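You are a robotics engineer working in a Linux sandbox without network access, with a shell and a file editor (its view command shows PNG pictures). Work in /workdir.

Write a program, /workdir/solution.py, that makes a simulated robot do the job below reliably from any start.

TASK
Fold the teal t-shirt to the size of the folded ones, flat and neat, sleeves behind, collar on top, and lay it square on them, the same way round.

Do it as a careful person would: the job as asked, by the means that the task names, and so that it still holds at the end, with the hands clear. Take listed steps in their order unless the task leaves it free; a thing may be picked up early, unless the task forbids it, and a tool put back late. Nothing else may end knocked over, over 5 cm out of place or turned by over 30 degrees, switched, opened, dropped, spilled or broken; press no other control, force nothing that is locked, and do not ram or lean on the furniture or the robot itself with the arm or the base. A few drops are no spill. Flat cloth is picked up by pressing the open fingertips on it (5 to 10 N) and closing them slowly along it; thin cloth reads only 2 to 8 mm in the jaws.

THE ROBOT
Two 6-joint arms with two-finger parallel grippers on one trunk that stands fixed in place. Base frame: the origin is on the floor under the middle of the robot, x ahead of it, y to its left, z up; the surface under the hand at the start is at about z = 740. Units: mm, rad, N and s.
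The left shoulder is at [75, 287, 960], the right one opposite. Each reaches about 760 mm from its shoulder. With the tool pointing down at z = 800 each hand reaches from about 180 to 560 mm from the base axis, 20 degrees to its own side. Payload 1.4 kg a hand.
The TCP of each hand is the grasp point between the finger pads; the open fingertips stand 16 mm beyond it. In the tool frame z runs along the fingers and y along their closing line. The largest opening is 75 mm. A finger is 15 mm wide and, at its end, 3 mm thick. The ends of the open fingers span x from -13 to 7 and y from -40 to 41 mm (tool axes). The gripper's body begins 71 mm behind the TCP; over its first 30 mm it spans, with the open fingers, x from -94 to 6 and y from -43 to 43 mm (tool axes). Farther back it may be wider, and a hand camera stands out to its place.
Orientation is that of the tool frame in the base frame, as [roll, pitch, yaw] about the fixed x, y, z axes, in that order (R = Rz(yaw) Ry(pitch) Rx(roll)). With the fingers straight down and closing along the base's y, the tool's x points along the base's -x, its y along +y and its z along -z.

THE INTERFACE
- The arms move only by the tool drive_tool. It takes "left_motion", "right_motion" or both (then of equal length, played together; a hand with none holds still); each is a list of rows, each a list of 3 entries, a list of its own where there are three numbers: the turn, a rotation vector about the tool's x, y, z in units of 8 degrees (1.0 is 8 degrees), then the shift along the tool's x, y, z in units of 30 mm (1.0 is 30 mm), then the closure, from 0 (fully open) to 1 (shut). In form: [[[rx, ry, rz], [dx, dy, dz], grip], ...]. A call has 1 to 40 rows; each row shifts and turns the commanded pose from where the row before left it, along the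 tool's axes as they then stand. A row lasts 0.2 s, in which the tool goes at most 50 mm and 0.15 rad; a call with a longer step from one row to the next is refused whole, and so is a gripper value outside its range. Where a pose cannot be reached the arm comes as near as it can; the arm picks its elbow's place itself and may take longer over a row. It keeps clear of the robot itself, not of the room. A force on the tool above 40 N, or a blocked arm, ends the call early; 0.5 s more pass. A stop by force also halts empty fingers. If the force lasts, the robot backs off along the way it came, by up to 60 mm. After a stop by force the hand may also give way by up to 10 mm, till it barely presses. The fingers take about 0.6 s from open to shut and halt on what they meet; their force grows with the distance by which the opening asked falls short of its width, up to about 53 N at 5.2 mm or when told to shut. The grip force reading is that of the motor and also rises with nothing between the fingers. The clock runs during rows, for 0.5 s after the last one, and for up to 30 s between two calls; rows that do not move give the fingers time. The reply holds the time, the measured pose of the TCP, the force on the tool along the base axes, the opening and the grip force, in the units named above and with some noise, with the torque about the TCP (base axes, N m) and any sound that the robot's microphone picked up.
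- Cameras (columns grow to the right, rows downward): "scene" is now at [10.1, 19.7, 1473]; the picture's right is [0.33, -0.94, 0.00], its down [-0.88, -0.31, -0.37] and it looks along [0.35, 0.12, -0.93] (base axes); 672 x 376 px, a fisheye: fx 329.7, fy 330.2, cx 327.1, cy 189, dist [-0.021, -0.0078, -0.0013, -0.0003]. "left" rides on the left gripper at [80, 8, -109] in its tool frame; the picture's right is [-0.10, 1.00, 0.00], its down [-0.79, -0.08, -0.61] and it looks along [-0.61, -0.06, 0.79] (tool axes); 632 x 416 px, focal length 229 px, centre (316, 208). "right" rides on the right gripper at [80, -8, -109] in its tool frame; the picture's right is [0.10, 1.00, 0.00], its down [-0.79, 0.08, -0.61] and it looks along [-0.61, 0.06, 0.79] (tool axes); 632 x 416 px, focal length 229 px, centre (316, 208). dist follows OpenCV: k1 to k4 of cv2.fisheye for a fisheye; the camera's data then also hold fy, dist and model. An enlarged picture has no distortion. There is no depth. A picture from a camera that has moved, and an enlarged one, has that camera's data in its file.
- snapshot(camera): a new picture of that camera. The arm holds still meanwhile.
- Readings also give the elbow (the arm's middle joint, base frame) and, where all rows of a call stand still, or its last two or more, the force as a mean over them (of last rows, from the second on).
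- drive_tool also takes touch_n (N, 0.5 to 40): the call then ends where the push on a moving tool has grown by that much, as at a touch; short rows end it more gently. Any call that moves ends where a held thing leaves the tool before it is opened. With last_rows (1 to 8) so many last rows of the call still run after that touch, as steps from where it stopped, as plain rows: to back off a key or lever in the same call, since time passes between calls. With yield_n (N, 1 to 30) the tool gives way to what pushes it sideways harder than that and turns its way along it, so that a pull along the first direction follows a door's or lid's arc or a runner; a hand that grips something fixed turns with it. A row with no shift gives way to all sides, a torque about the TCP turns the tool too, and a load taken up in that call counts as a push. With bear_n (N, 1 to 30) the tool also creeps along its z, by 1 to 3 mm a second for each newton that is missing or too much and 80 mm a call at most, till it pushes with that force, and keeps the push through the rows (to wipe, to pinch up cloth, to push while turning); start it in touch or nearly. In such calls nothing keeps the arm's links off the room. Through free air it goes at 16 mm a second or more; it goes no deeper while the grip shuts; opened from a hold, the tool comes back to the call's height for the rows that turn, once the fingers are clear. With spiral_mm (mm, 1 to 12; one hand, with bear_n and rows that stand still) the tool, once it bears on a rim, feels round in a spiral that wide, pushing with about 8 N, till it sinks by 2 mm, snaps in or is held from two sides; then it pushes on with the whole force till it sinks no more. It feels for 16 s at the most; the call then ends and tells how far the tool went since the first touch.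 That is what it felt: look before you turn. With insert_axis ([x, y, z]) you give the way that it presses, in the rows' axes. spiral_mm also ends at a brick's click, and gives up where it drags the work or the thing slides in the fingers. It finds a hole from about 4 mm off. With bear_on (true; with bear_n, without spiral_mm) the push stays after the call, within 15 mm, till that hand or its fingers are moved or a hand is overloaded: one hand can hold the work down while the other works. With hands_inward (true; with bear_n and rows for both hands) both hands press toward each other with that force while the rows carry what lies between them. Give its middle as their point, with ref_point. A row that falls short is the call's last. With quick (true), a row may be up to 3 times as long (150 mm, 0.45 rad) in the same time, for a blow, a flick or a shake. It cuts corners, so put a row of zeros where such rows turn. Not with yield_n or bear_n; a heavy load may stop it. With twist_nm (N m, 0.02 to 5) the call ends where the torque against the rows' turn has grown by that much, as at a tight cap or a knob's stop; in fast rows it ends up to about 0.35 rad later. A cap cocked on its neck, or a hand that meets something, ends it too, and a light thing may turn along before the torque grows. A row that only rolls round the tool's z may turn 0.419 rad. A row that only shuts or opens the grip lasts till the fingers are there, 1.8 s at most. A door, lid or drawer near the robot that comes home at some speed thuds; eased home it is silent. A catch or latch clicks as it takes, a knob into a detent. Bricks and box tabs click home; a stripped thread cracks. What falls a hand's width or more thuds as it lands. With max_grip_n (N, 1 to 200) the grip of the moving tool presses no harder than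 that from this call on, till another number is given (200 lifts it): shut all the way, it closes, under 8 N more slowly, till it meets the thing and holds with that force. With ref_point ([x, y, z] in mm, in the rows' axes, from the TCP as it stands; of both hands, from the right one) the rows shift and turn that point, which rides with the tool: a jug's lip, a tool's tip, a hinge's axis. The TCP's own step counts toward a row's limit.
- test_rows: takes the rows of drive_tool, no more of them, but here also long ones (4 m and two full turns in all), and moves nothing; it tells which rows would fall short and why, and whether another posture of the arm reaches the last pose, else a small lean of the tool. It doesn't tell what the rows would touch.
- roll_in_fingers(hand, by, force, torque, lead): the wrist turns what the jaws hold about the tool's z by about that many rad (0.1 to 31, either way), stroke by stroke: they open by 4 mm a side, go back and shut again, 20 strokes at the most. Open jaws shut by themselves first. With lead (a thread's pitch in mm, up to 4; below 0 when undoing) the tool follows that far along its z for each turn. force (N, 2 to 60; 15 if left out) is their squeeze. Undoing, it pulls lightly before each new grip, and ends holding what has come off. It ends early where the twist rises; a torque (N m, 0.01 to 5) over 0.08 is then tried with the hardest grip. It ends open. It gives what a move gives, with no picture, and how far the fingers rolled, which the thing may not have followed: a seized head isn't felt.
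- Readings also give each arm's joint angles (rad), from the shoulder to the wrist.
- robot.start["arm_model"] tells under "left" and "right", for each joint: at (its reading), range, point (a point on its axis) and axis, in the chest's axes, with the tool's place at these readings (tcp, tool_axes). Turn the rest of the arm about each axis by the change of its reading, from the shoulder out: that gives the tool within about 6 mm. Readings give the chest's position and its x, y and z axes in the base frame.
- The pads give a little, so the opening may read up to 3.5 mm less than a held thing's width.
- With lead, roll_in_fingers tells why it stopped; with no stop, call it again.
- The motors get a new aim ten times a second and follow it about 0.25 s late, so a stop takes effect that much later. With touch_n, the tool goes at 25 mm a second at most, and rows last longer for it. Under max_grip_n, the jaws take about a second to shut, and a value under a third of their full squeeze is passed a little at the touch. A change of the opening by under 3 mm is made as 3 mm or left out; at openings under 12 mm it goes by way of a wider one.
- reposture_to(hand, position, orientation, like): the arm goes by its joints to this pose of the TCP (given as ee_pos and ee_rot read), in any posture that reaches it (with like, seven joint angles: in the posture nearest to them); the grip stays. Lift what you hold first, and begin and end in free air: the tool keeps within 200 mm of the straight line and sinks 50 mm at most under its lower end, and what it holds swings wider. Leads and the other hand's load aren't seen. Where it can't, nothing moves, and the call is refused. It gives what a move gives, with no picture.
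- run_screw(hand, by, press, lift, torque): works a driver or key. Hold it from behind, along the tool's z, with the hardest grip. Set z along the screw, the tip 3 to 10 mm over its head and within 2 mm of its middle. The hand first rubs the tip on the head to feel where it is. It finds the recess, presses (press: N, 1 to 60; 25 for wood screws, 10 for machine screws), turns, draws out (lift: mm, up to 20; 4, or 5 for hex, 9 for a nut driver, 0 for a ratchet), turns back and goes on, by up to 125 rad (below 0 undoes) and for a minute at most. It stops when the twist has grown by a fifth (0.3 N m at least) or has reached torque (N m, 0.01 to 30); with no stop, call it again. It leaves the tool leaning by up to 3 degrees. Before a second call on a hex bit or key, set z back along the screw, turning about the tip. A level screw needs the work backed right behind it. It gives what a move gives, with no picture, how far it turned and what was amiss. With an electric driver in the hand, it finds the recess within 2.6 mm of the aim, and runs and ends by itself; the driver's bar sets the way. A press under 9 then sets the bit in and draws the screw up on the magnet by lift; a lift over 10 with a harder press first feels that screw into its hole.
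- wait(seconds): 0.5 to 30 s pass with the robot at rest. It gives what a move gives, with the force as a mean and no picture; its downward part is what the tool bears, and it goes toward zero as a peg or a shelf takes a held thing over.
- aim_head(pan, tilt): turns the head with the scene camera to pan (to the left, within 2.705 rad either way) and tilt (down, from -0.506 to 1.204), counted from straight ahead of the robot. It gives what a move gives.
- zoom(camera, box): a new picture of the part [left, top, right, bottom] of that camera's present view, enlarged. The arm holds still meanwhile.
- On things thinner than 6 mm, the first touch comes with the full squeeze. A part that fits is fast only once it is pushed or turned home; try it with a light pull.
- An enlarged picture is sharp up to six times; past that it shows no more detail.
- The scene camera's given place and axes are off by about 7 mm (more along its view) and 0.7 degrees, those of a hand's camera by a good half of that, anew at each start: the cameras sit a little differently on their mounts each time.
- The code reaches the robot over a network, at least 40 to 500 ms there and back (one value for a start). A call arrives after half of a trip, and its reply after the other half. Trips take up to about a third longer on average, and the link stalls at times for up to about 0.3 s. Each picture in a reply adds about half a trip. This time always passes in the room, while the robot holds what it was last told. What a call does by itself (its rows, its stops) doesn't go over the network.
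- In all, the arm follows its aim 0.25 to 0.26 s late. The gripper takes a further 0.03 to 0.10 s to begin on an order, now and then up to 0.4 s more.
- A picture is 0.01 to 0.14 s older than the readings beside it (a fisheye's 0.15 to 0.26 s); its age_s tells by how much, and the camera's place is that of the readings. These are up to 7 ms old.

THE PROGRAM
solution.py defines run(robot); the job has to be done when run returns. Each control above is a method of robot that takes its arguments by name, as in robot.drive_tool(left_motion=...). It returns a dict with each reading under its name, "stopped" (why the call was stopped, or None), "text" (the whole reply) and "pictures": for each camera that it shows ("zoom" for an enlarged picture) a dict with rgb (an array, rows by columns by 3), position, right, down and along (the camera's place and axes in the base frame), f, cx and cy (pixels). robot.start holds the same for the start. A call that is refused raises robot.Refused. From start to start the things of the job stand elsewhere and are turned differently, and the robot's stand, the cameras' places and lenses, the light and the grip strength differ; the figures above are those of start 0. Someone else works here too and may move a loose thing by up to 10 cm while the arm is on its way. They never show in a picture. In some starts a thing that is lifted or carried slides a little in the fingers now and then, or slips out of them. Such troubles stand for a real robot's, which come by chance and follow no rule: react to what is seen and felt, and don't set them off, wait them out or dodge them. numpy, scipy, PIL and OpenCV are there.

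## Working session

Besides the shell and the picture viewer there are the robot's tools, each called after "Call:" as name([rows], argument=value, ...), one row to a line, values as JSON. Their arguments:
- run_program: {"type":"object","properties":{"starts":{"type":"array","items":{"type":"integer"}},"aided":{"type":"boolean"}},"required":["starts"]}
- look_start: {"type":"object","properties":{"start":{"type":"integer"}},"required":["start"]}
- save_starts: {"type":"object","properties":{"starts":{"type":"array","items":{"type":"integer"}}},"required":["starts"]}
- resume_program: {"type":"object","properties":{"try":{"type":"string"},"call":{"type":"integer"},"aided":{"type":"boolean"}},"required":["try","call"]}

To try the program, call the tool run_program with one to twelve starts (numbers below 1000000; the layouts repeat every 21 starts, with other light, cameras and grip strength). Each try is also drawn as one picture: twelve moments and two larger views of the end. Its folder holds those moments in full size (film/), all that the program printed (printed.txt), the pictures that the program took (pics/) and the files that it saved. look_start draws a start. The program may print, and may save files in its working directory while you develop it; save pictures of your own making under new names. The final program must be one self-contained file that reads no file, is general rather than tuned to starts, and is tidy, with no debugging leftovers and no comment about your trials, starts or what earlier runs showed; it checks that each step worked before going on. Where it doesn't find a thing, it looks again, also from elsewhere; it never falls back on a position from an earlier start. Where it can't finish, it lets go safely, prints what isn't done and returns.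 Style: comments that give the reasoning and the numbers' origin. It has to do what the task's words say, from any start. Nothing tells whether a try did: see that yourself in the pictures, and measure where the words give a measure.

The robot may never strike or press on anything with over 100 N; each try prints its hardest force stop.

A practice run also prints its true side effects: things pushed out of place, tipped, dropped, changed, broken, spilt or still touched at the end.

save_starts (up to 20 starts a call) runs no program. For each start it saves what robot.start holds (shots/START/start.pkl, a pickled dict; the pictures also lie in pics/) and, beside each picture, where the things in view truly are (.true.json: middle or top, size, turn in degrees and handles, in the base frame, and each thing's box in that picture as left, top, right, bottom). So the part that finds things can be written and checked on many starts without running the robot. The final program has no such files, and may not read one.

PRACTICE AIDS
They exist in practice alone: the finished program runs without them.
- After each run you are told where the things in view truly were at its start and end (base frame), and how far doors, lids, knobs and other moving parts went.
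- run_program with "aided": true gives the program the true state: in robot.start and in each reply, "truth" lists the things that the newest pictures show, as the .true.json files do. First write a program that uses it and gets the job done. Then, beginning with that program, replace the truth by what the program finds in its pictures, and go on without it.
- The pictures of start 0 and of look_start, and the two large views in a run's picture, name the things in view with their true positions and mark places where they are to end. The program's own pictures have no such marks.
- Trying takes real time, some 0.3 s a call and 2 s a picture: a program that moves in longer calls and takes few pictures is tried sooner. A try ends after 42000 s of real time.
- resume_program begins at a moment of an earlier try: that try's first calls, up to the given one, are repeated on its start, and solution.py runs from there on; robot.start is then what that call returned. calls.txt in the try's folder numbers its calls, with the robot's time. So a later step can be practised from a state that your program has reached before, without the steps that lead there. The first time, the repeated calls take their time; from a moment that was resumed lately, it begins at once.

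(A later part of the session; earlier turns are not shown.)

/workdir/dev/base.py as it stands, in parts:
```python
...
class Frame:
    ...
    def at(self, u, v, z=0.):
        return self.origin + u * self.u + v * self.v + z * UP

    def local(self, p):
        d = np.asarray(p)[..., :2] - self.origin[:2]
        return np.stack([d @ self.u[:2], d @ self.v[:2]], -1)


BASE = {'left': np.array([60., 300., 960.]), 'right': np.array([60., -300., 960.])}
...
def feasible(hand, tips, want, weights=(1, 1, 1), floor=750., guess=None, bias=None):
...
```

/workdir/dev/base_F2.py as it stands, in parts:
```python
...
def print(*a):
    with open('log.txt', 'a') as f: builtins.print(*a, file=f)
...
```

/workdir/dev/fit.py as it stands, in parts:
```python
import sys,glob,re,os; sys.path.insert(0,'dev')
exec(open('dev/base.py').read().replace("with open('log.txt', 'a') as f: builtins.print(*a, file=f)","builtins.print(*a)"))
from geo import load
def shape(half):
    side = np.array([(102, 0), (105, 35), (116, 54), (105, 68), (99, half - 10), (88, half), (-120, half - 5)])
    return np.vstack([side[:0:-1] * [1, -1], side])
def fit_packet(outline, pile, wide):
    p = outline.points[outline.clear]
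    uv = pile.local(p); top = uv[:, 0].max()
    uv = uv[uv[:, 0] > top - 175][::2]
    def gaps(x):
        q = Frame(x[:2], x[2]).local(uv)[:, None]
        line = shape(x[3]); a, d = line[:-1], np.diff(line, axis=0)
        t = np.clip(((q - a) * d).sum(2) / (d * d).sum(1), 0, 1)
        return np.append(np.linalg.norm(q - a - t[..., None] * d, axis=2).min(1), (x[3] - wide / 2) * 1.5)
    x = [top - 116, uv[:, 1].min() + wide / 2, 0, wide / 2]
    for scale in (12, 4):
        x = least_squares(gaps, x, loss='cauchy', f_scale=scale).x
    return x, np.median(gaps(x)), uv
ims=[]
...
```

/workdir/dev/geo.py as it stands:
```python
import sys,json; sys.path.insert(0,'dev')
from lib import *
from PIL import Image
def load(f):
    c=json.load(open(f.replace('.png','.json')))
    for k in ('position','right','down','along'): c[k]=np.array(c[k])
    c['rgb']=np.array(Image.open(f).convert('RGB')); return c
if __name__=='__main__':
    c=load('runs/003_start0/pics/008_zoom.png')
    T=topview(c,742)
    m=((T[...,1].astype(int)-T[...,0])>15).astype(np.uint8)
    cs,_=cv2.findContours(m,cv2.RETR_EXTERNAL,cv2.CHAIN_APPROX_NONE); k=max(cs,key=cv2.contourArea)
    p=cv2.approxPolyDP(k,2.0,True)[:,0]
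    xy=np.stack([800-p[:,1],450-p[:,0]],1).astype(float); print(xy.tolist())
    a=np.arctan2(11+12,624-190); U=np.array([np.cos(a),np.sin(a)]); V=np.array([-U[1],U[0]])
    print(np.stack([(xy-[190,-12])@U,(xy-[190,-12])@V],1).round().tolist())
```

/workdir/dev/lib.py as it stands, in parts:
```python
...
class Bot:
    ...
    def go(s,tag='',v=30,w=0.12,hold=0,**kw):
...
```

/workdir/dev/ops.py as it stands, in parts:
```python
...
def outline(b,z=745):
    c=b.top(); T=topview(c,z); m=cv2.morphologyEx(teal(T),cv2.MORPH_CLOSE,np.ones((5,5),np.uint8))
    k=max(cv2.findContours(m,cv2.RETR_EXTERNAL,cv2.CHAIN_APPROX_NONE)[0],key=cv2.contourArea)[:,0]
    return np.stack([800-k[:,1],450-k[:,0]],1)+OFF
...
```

View /workdir/pics/sheet.png

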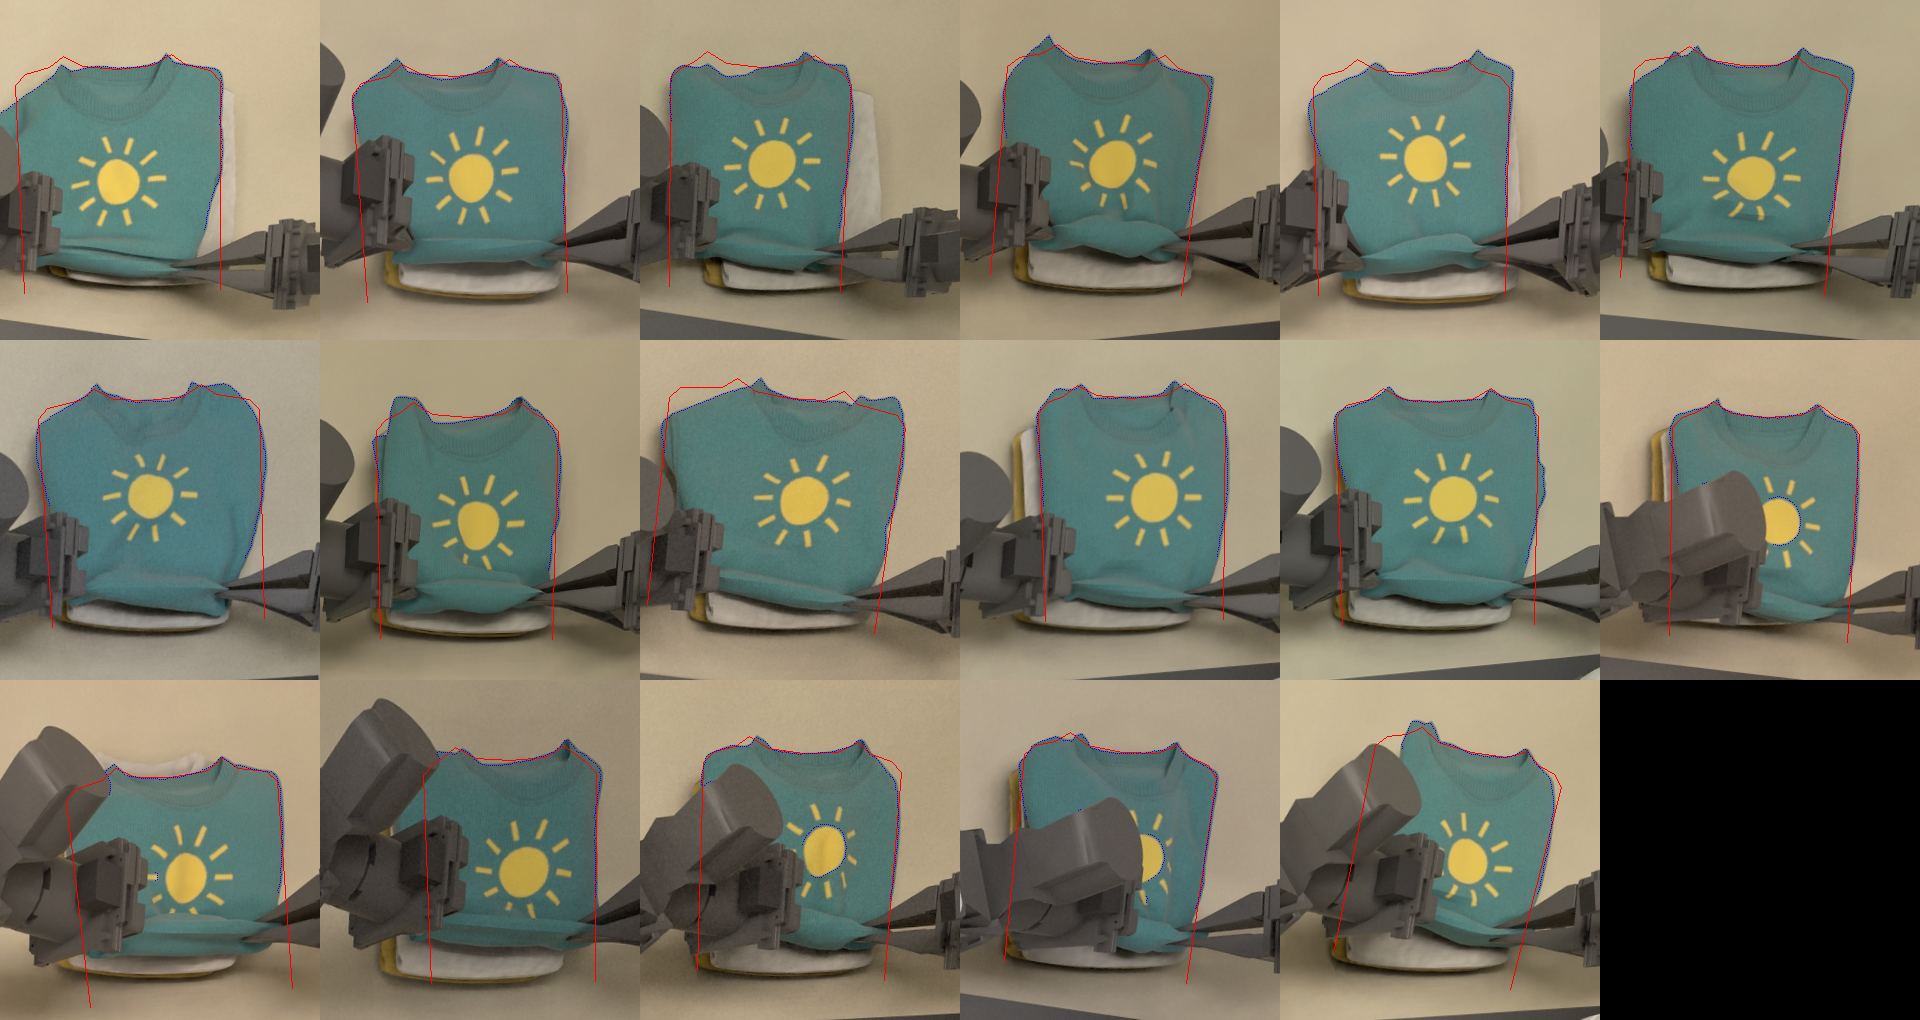

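```bash
cd /workdir && ls runs/035_start610/film | tail -5; grep -h '^  pile \[' runs/03[25]*/log.txt | sed 's/.*\[\(.*\)\]$/\1/' | awk '{a+=$1;b+=$2;c+=$1*$1;d+=$2*$2;n++; if($1<m1||!m1)m1=$1; if($1>M1)M1=$1; if($2<m2||!m2)m2=$2; if($2>M2)M2=$2}END{print "pile",a/n,sqrt(c/n-a*a/n/n),m1,M1,b/n,sqrt(d/n-b*b/n/n),m2,M2}'
python3 - <<'E'
import re,glob,numpy as np
R=[]
for f in glob.glob('runs/03[25]*/log.txt'):
    if '637' in f: continue
    for m in re.finditer(r'reg d\[(.*?)\] r\[(.*?)\] miss (\S+) n(\d+)',open(f).read()):
        R.append([*map(float,m[1].split()),*map(float,m[2].split()),float(m[3]),int(m[4])])
R=np.array(R); np.set_printoptions(precision=1,suppress=True)
print(len(R)); print(np.percentile(R,[0,2,50,98,100],axis=0)); print(np.sort(np.hypot(R[:,0],R[:,1]))[-8:], np.sort(R[:,6])[-6:]*10)
E
grep -h nosolve runs/03[25]*/log.txt | wc -l; grep -H nosolve runs/03[25]*/log.txt | cut -c1-150 | awk 'NR%5==1' | head -20; grep -h 'plate\|table edge' runs/035*/log.txt | tr '\n' ';'; cat dev/mock.py
```

```text
07_130s.png
08_147s.png
09_169s.png
10_183s.png
11_197s.png
pile 216.684 5.77526 192.2 225.3 176.54 2.89819 170.1 181.9
134
[[-26.5 -21.5  -5.9  -4.2  -6.2  -6.4   0.1 108. ]
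 [-18.1 -17.5  -4.1  -3.3  -5.3  -4.    0.1 129.3]
 [  0.8   4.9   4.2   0.7  -0.9   0.2   0.2 178. ]
 [ 19.1  28.2  14.6   5.1   2.8   3.3   0.6 286.4]
 [ 32.8  31.2  17.5   6.1   5.6   5.1   0.8 315. ]]
[29.  29.8 30.6 31.3 31.5 33.2 35.9 39.2] [4.6 4.6 5.4 5.7 8.2 8.5]
0
  plate 163.5;  table edge 100.0 goal 204.15 now 198;  plate 171.5;  table edge 196.0 goal 212.95 now 280;  table edge 100.0 goal 212.95 now 216;  plate 162.5;  table edge 239.0 goal 251.0 now 294;  table edge 187.0 goal 251.0 now 251;  plate 165.5;  table edge 100.0 goal 206.35 now 199;  plate 166.5;  table edge 100.0 goal 207.45 now 201;  table edge 100.0 goal 207.45 now 215;  plate 170.5;  table edge 196.0 goal 211.85 now 228;  plate 169.5;  table edge 195.0 goal 210.75 now 225;  plate 166.5;  table edge 242.0 goal 254.0 now 302;  table edge 190.0 goal 254.0 now 250;  plate 173.5;  table edge 201.0 goal 215.15 now 232;  plate 174.5;  table edge 200.0 goal 216.25 now 229;  plate 141.5;  table edge 234.0 goal 246.0 now 286;  table edge 227.0 goal 246.0 now 247;  plate 165.5;  table edge 189.0 goal 206.35 now 241;  table edge 100.0 goal 206.35 now 206;# dry run of solution.py on ideal arms with the pictures of an earlier try: mock.py runs/NNN_startK
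import sys,glob,os,pickle,re,tempfile,numpy as np; sys.path.insert(0,'/workdir/dev')
from geo import load
from scipy.spatial.transform import Rotation as Ro
d=os.path.abspath(sys.argv[1]); start=int(d.split('start')[1])
class Mock:
    class Refused(Exception): pass
    def __init__(s):
        s.st=pickle.load(open(f'/workdir/shots/{min(start%21,19)}/start.pkl','rb')); s.start=dict(s.st); s.n=0
        s.pics={k:[f for f in sorted(glob.glob(f'{d}/pics/*_{k}.png')) if not os.path.basename(f).startswith('000')] for k in ('scene','left','right','zoom')}
    def reply(s,**k):
        s.n+=1; return dict(s.st,stopped=None,text='clock',**k)
    def pic(s,k):
        f=s.pics[k].pop(0) if len(s.pics[k])>1 else s.pics[k][0]
        return s.reply(pictures={k:load(f)})
    def snapshot(s,camera): return s.pic(camera)
    def zoom(s,camera,box):
        assert box[2]>box[0] and box[3]>box[1],box
        return s.pic('zoom')
    def aim_head(s,**k): return s.reply()
    def wait(s,**k): return s.reply()
    def test_rows(s,**k): return s.reply()
    def drive_tool(s,**k):
        ls=[len(k[h+'_motion']) for h in ('left','right') if h+'_motion' in k]; assert len(set(ls))==1 and 0<ls[0]<=40,ls
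        for h in ('left','right'):
            P,R=np.array(s.st[h+'_ee_pos']),Ro.from_euler('xyz',s.st[h+'_ee_rot']).as_matrix()
            for r,t,g in k.get(h+'_motion',[]):
                assert np.linalg.norm(t)*30<=50 and np.linalg.norm(r)*np.radians(8)<=.15 and 0<=g<=1,(r,t,g)
                P=P+R@np.array(t)*30; R=R@Ro.from_rotvec(np.radians(8)*np.array(r)).as_matrix(); s.st[h+'_gripper_width']=max(75*(1-g),6.)
            s.st[h+'_ee_pos'],s.st[h+'_ee_rot']=P.tolist(),Ro.from_matrix(R).as_euler('xyz').tolist()
        s.st['clock']+=.2*ls[0]+.5
        return s.reply()
w=f'/tmp/mock/900_start{sys.argv[2] if len(sys.argv)>2 else start}'; os.makedirs(w,exist_ok=True); os.chdir(w); open('log.txt','w')
g={}; exec(compile(open('/workdir/solution.py').read(),'/workdir/solution.py','exec'),g); m=Mock(); g['run'](m); print('calls',m.n,'clock',m.st['clock'],w+'/log.txt')
```

View /workdir/runs/035_start610/film.png

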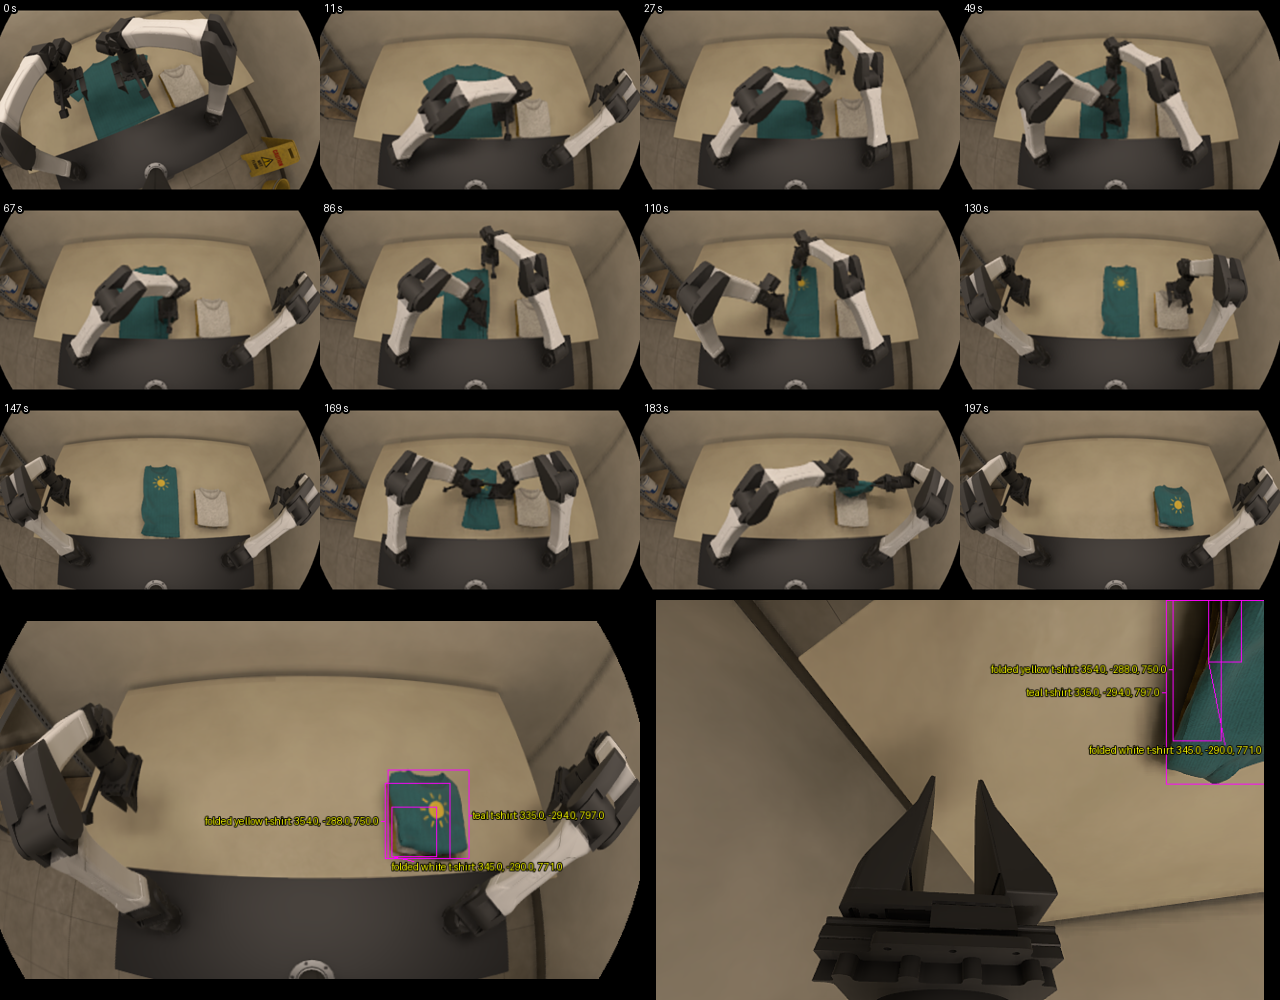

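```bash
cd /workdir && python3 - <<'E'
import json
for t in (lambda T:T['things'] if isinstance(T,dict) else T)(json.load(open(__import__('glob').glob('shots/0/pics/*scene.true.json')[0]))): print(t)
exec(open('dev/base.py').read().replace("with open('log.txt', 'a') as f: builtins.print(*a, file=f)","builtins.print(*a)"))
hang=219
for px,py,an in ((481,-240,-4),(481,-225,-4),(455,-240,-4),(466,-252,6),(415,-270,-3),(380,-310,-4),(358,-330,-4)):
  pile=Frame((px,py),an)
  for ex in (0,20):
    o=[]
    for u,z,tl in ((126,hang+30,30),(120,hang-38,30),(100,160,30),(40,118,23)):
        tip=pile.at(u+ex,56,782+z); w=np.array([an-90,54,tl]); o.append((feasible('left',[tip],w,(1,1,.1))-w).round())
    print(px,py,an,ex,round(np.linalg.norm((pile.at(126+ex,65)-BASE['left'])[:2])),*o)
E
python3 - <<'E'
s=open('/workdir/dev/fit.py').read()
a=s.index('def shape'); b=s.index('ims=[]')
s=s[:a]+'''def shape(half):
    side = np.array([(104, 0), (104, half - 20), (84, half), (-120, half - 10)])
    return np.vstack([side[:0:-1] * [1, -1], side])
def fit_packet(outline, pile, wide):
    uv = pile.local(outline.points[outline.clear])
    top = uv[:, 0].max()
    uv = uv[uv[:, 0] > top - 175][::2]
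    def gaps(x):
        u, v = Frame(x[:2], x[2]).local(uv).T
        out = np.array([u - 104, abs(v) - x[3] + .05 * (90 - u)]) + 20
        return np.append(np.hypot(*np.maximum(out, 0)) + np.minimum(out.max(0), 0) - 20, np.full(12, (x[3] - wide / 2) / 2))
    x = [top - 116, uv[:, 1].min() + wide / 2, 0, wide / 2]
    for scale in (12, 5):
        x = least_squares(gaps, x, loss='cauchy', f_scale=scale).x
    return x, np.median(abs(gaps(x))), uv
'''+s[b:]
open('/workdir/dev/fit.py','w').write(s)
E
python3 dev/fit.py 032 035
```

```text
{'name': 'teal t-shirt', 'centre': [421.0, 0.0, 742.0], 'corners': [[181.0, 154.0, 742.0], [199.0, -178.0, 742.0], [549.0, -246.0, 743.0], [523.0, 258.0, 743.0]], 'top_z': 748.0, 'own_corners': [[199.0, -178.0, 742.0], [181.0, 154.0, 742.0], [523.0, 258.0, 743.0], [549.0, -246.0, 743.0]], 'lies_open': 1.0, 'neck': [624.0, 11.0, 742.0], 'box': [301, 83, 486, 261]}
{'name': 'folded white t-shirt', 'centre': [336.0, -409.0, 771.0], 'size': [189.0, 229.0, 21.0], 'yaw': -73.0, 'tilt': 0, 'foot_top_z': [761.0, 782.0], 'box': [496, 189, 566, 278]}
{'name': 'folded yellow t-shirt', 'centre': [346.0, -398.0, 750.0], 'size': [189.0, 229.0, 21.0], 'yaw': -75.0, 'tilt': 0, 'foot_top_z': [738.0, 762.0], 'box': [493, 189, 535, 272]}
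481 -240 -4 0 734 [ 1.  1. 32.] [ 1.  1. 20.] [ 0.  1. 11.] [0. 0. 0.]
481 -240 -4 20 750 [ 1.  0. 40.] [ 1.  1. 28.] [ 1.  1. 18.] [0. 0. 2.]
481 -225 -4 0 724 [ 1.  1. 28.] [ 1.  1. 17.] [0. 0. 8.] [0. 0. 0.]
481 -225 -4 20 740 [ 1.  0. 35.] [ 1.  1. 24.] [ 1.  1. 14.] [0. 0. 0.]
455 -240 -4 0 714 [ 1.  1. 23.] [ 0.  1. 12.] [0. 0. 4.] [0. 0. 0.]
455 -240 -4 20 730 [ 1.  1. 30.] [ 1.  1. 19.] [ 0.  0. 10.] [0. 0. 0.]
466 -252 6 0 707 [ 0.  1. 19.] [0. 1. 7.] [ 0.  0. -0.] [0. 0. 0.]
466 -252 6 20 721 [ 0.  2. 25.] [ 0.  1. 13.] [0. 0. 4.] [0. 0. 0.]
415 -270 -3 0 704 [ 0.  1. 18.] [0. 1. 7.] [ 0.  0. -0.] [0. 0. 0.]
415 -270 -3 20 719 [ 0.  1. 24.] [ 0.  1. 13.] [0. 0. 4.] [0. 0. 0.]
380 -310 -4 0 714 [ 0.  2. 22.] [ 0.  1. 10.] [0. 0. 2.] [0. 0. 0.]
380 -310 -4 20 728 [ 0.  2. 28.] [ 0.  1. 16.] [0. 1. 7.] [0. 0. 0.]
358 -330 -4 0 716 [ 0.  2. 23.] [ 0.  1. 11.] [0. 0. 2.] [0. 0. 0.]
358 -330 -4 20 729 [-0.  2. 29.] [ 0.  1. 17.] [0. 1. 8.] [0. 0. 0.]
032_start504 [-0.9 34.5  0.9 97.6] 1.8 [ -2.5  48.5   2.4 112.5] 3.0 true [-13.2  42.3] 3
032_start511 [ -7.1  17.    2.6 105.5] 2.3 [ -6.5  13.2   4.8 102.5] 3.3 true [-28.6  70.4] 15
032_start517 [ 0.1 39.2  0.3 91. ] 1.6 [ 0.3 38.4  0.5 90.9] 1.1 true [ 1.4 41.7] -5
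032_start526 [  5.8  21.   -7.9 102.4] 1.6 [  4.9  17.5  -4.7 100.4] 2.8 true [ 1.4 13.3] -1
032_start534 [-4.5 25.9  3.6 99. ] 3.3 [-5.  23.3  4.7 97.1] 2.6 true [-39.1 129.5] 13
032_start544 [  6.5  25.1  -3.4 108.5] 3.1 [  4.9  24.   -2.3 108.4] 2.6 true [-2.  19.3] -3
032_start548 [  8.7   6.5   4.2 111.6] 4.3 [  8.8   4.8   6.  110.6] 4.1 true [-2.3  3.9] 3
032_start550 [-9.3 13.  -1.  92.4] 2.8 [-11.3  11.5   1.   93. ] 1.9 true [-18.6  10. ] -0
032_start561 [ 10.3  21.7  -4.5 120. ] 3.1 [  9.4  13.1  -3.6 111.4] 2.8 true [ 4.3 10.6] -3
032_start578 [ 10.8 -13.2   0.   95.3] 2.0 [  9.9 -15.2   1.1  94.9] 1.4 true [ -2.5 -17.3] -2
032_start585 [  6.    0.8   1.6 101.2] 1.8 [ 6.4 -2.5  3.3 98.6] 2.6 true [-3.4 -6.4] 2
035_start588 [-8.1 -4.9 -1.3 93.9] 2.6 [-7.7 -7.4 -0.2 93. ] 2.0 true [-24.8  -6.4] -3
035_start592 [-26.8 -36.9   3.8  89.4] 2.3 [-26.4 -15.9   2.5 110.9] 2.3 true [-32.  -19.7] 5
035_start596 [ -9.9 -18.4   0.8 101.5] 1.8 [ -7.2 -19.3   2.1 102.2] 2.1 true [13.6 80.7] -13
035_start610 [-4.1 -0.  -1.2 98.7] 2.6 [-2.8 -3.8  3.  99. ] 2.2 true [-9.9 -4.3] -2
035_start614 [-3.2  8.5 -6.5 97.2] 2.3 [-3.8  0.8 -2.3 92.9] 3.5 true [-11.9   1.5] -3
035_start620 [ -3.3 -19.6  -9.6  88.4] 2.5 [ -1.4 -14.6 -15.9  87.3] 2.4 true [-10.9 -15.8] -13
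```

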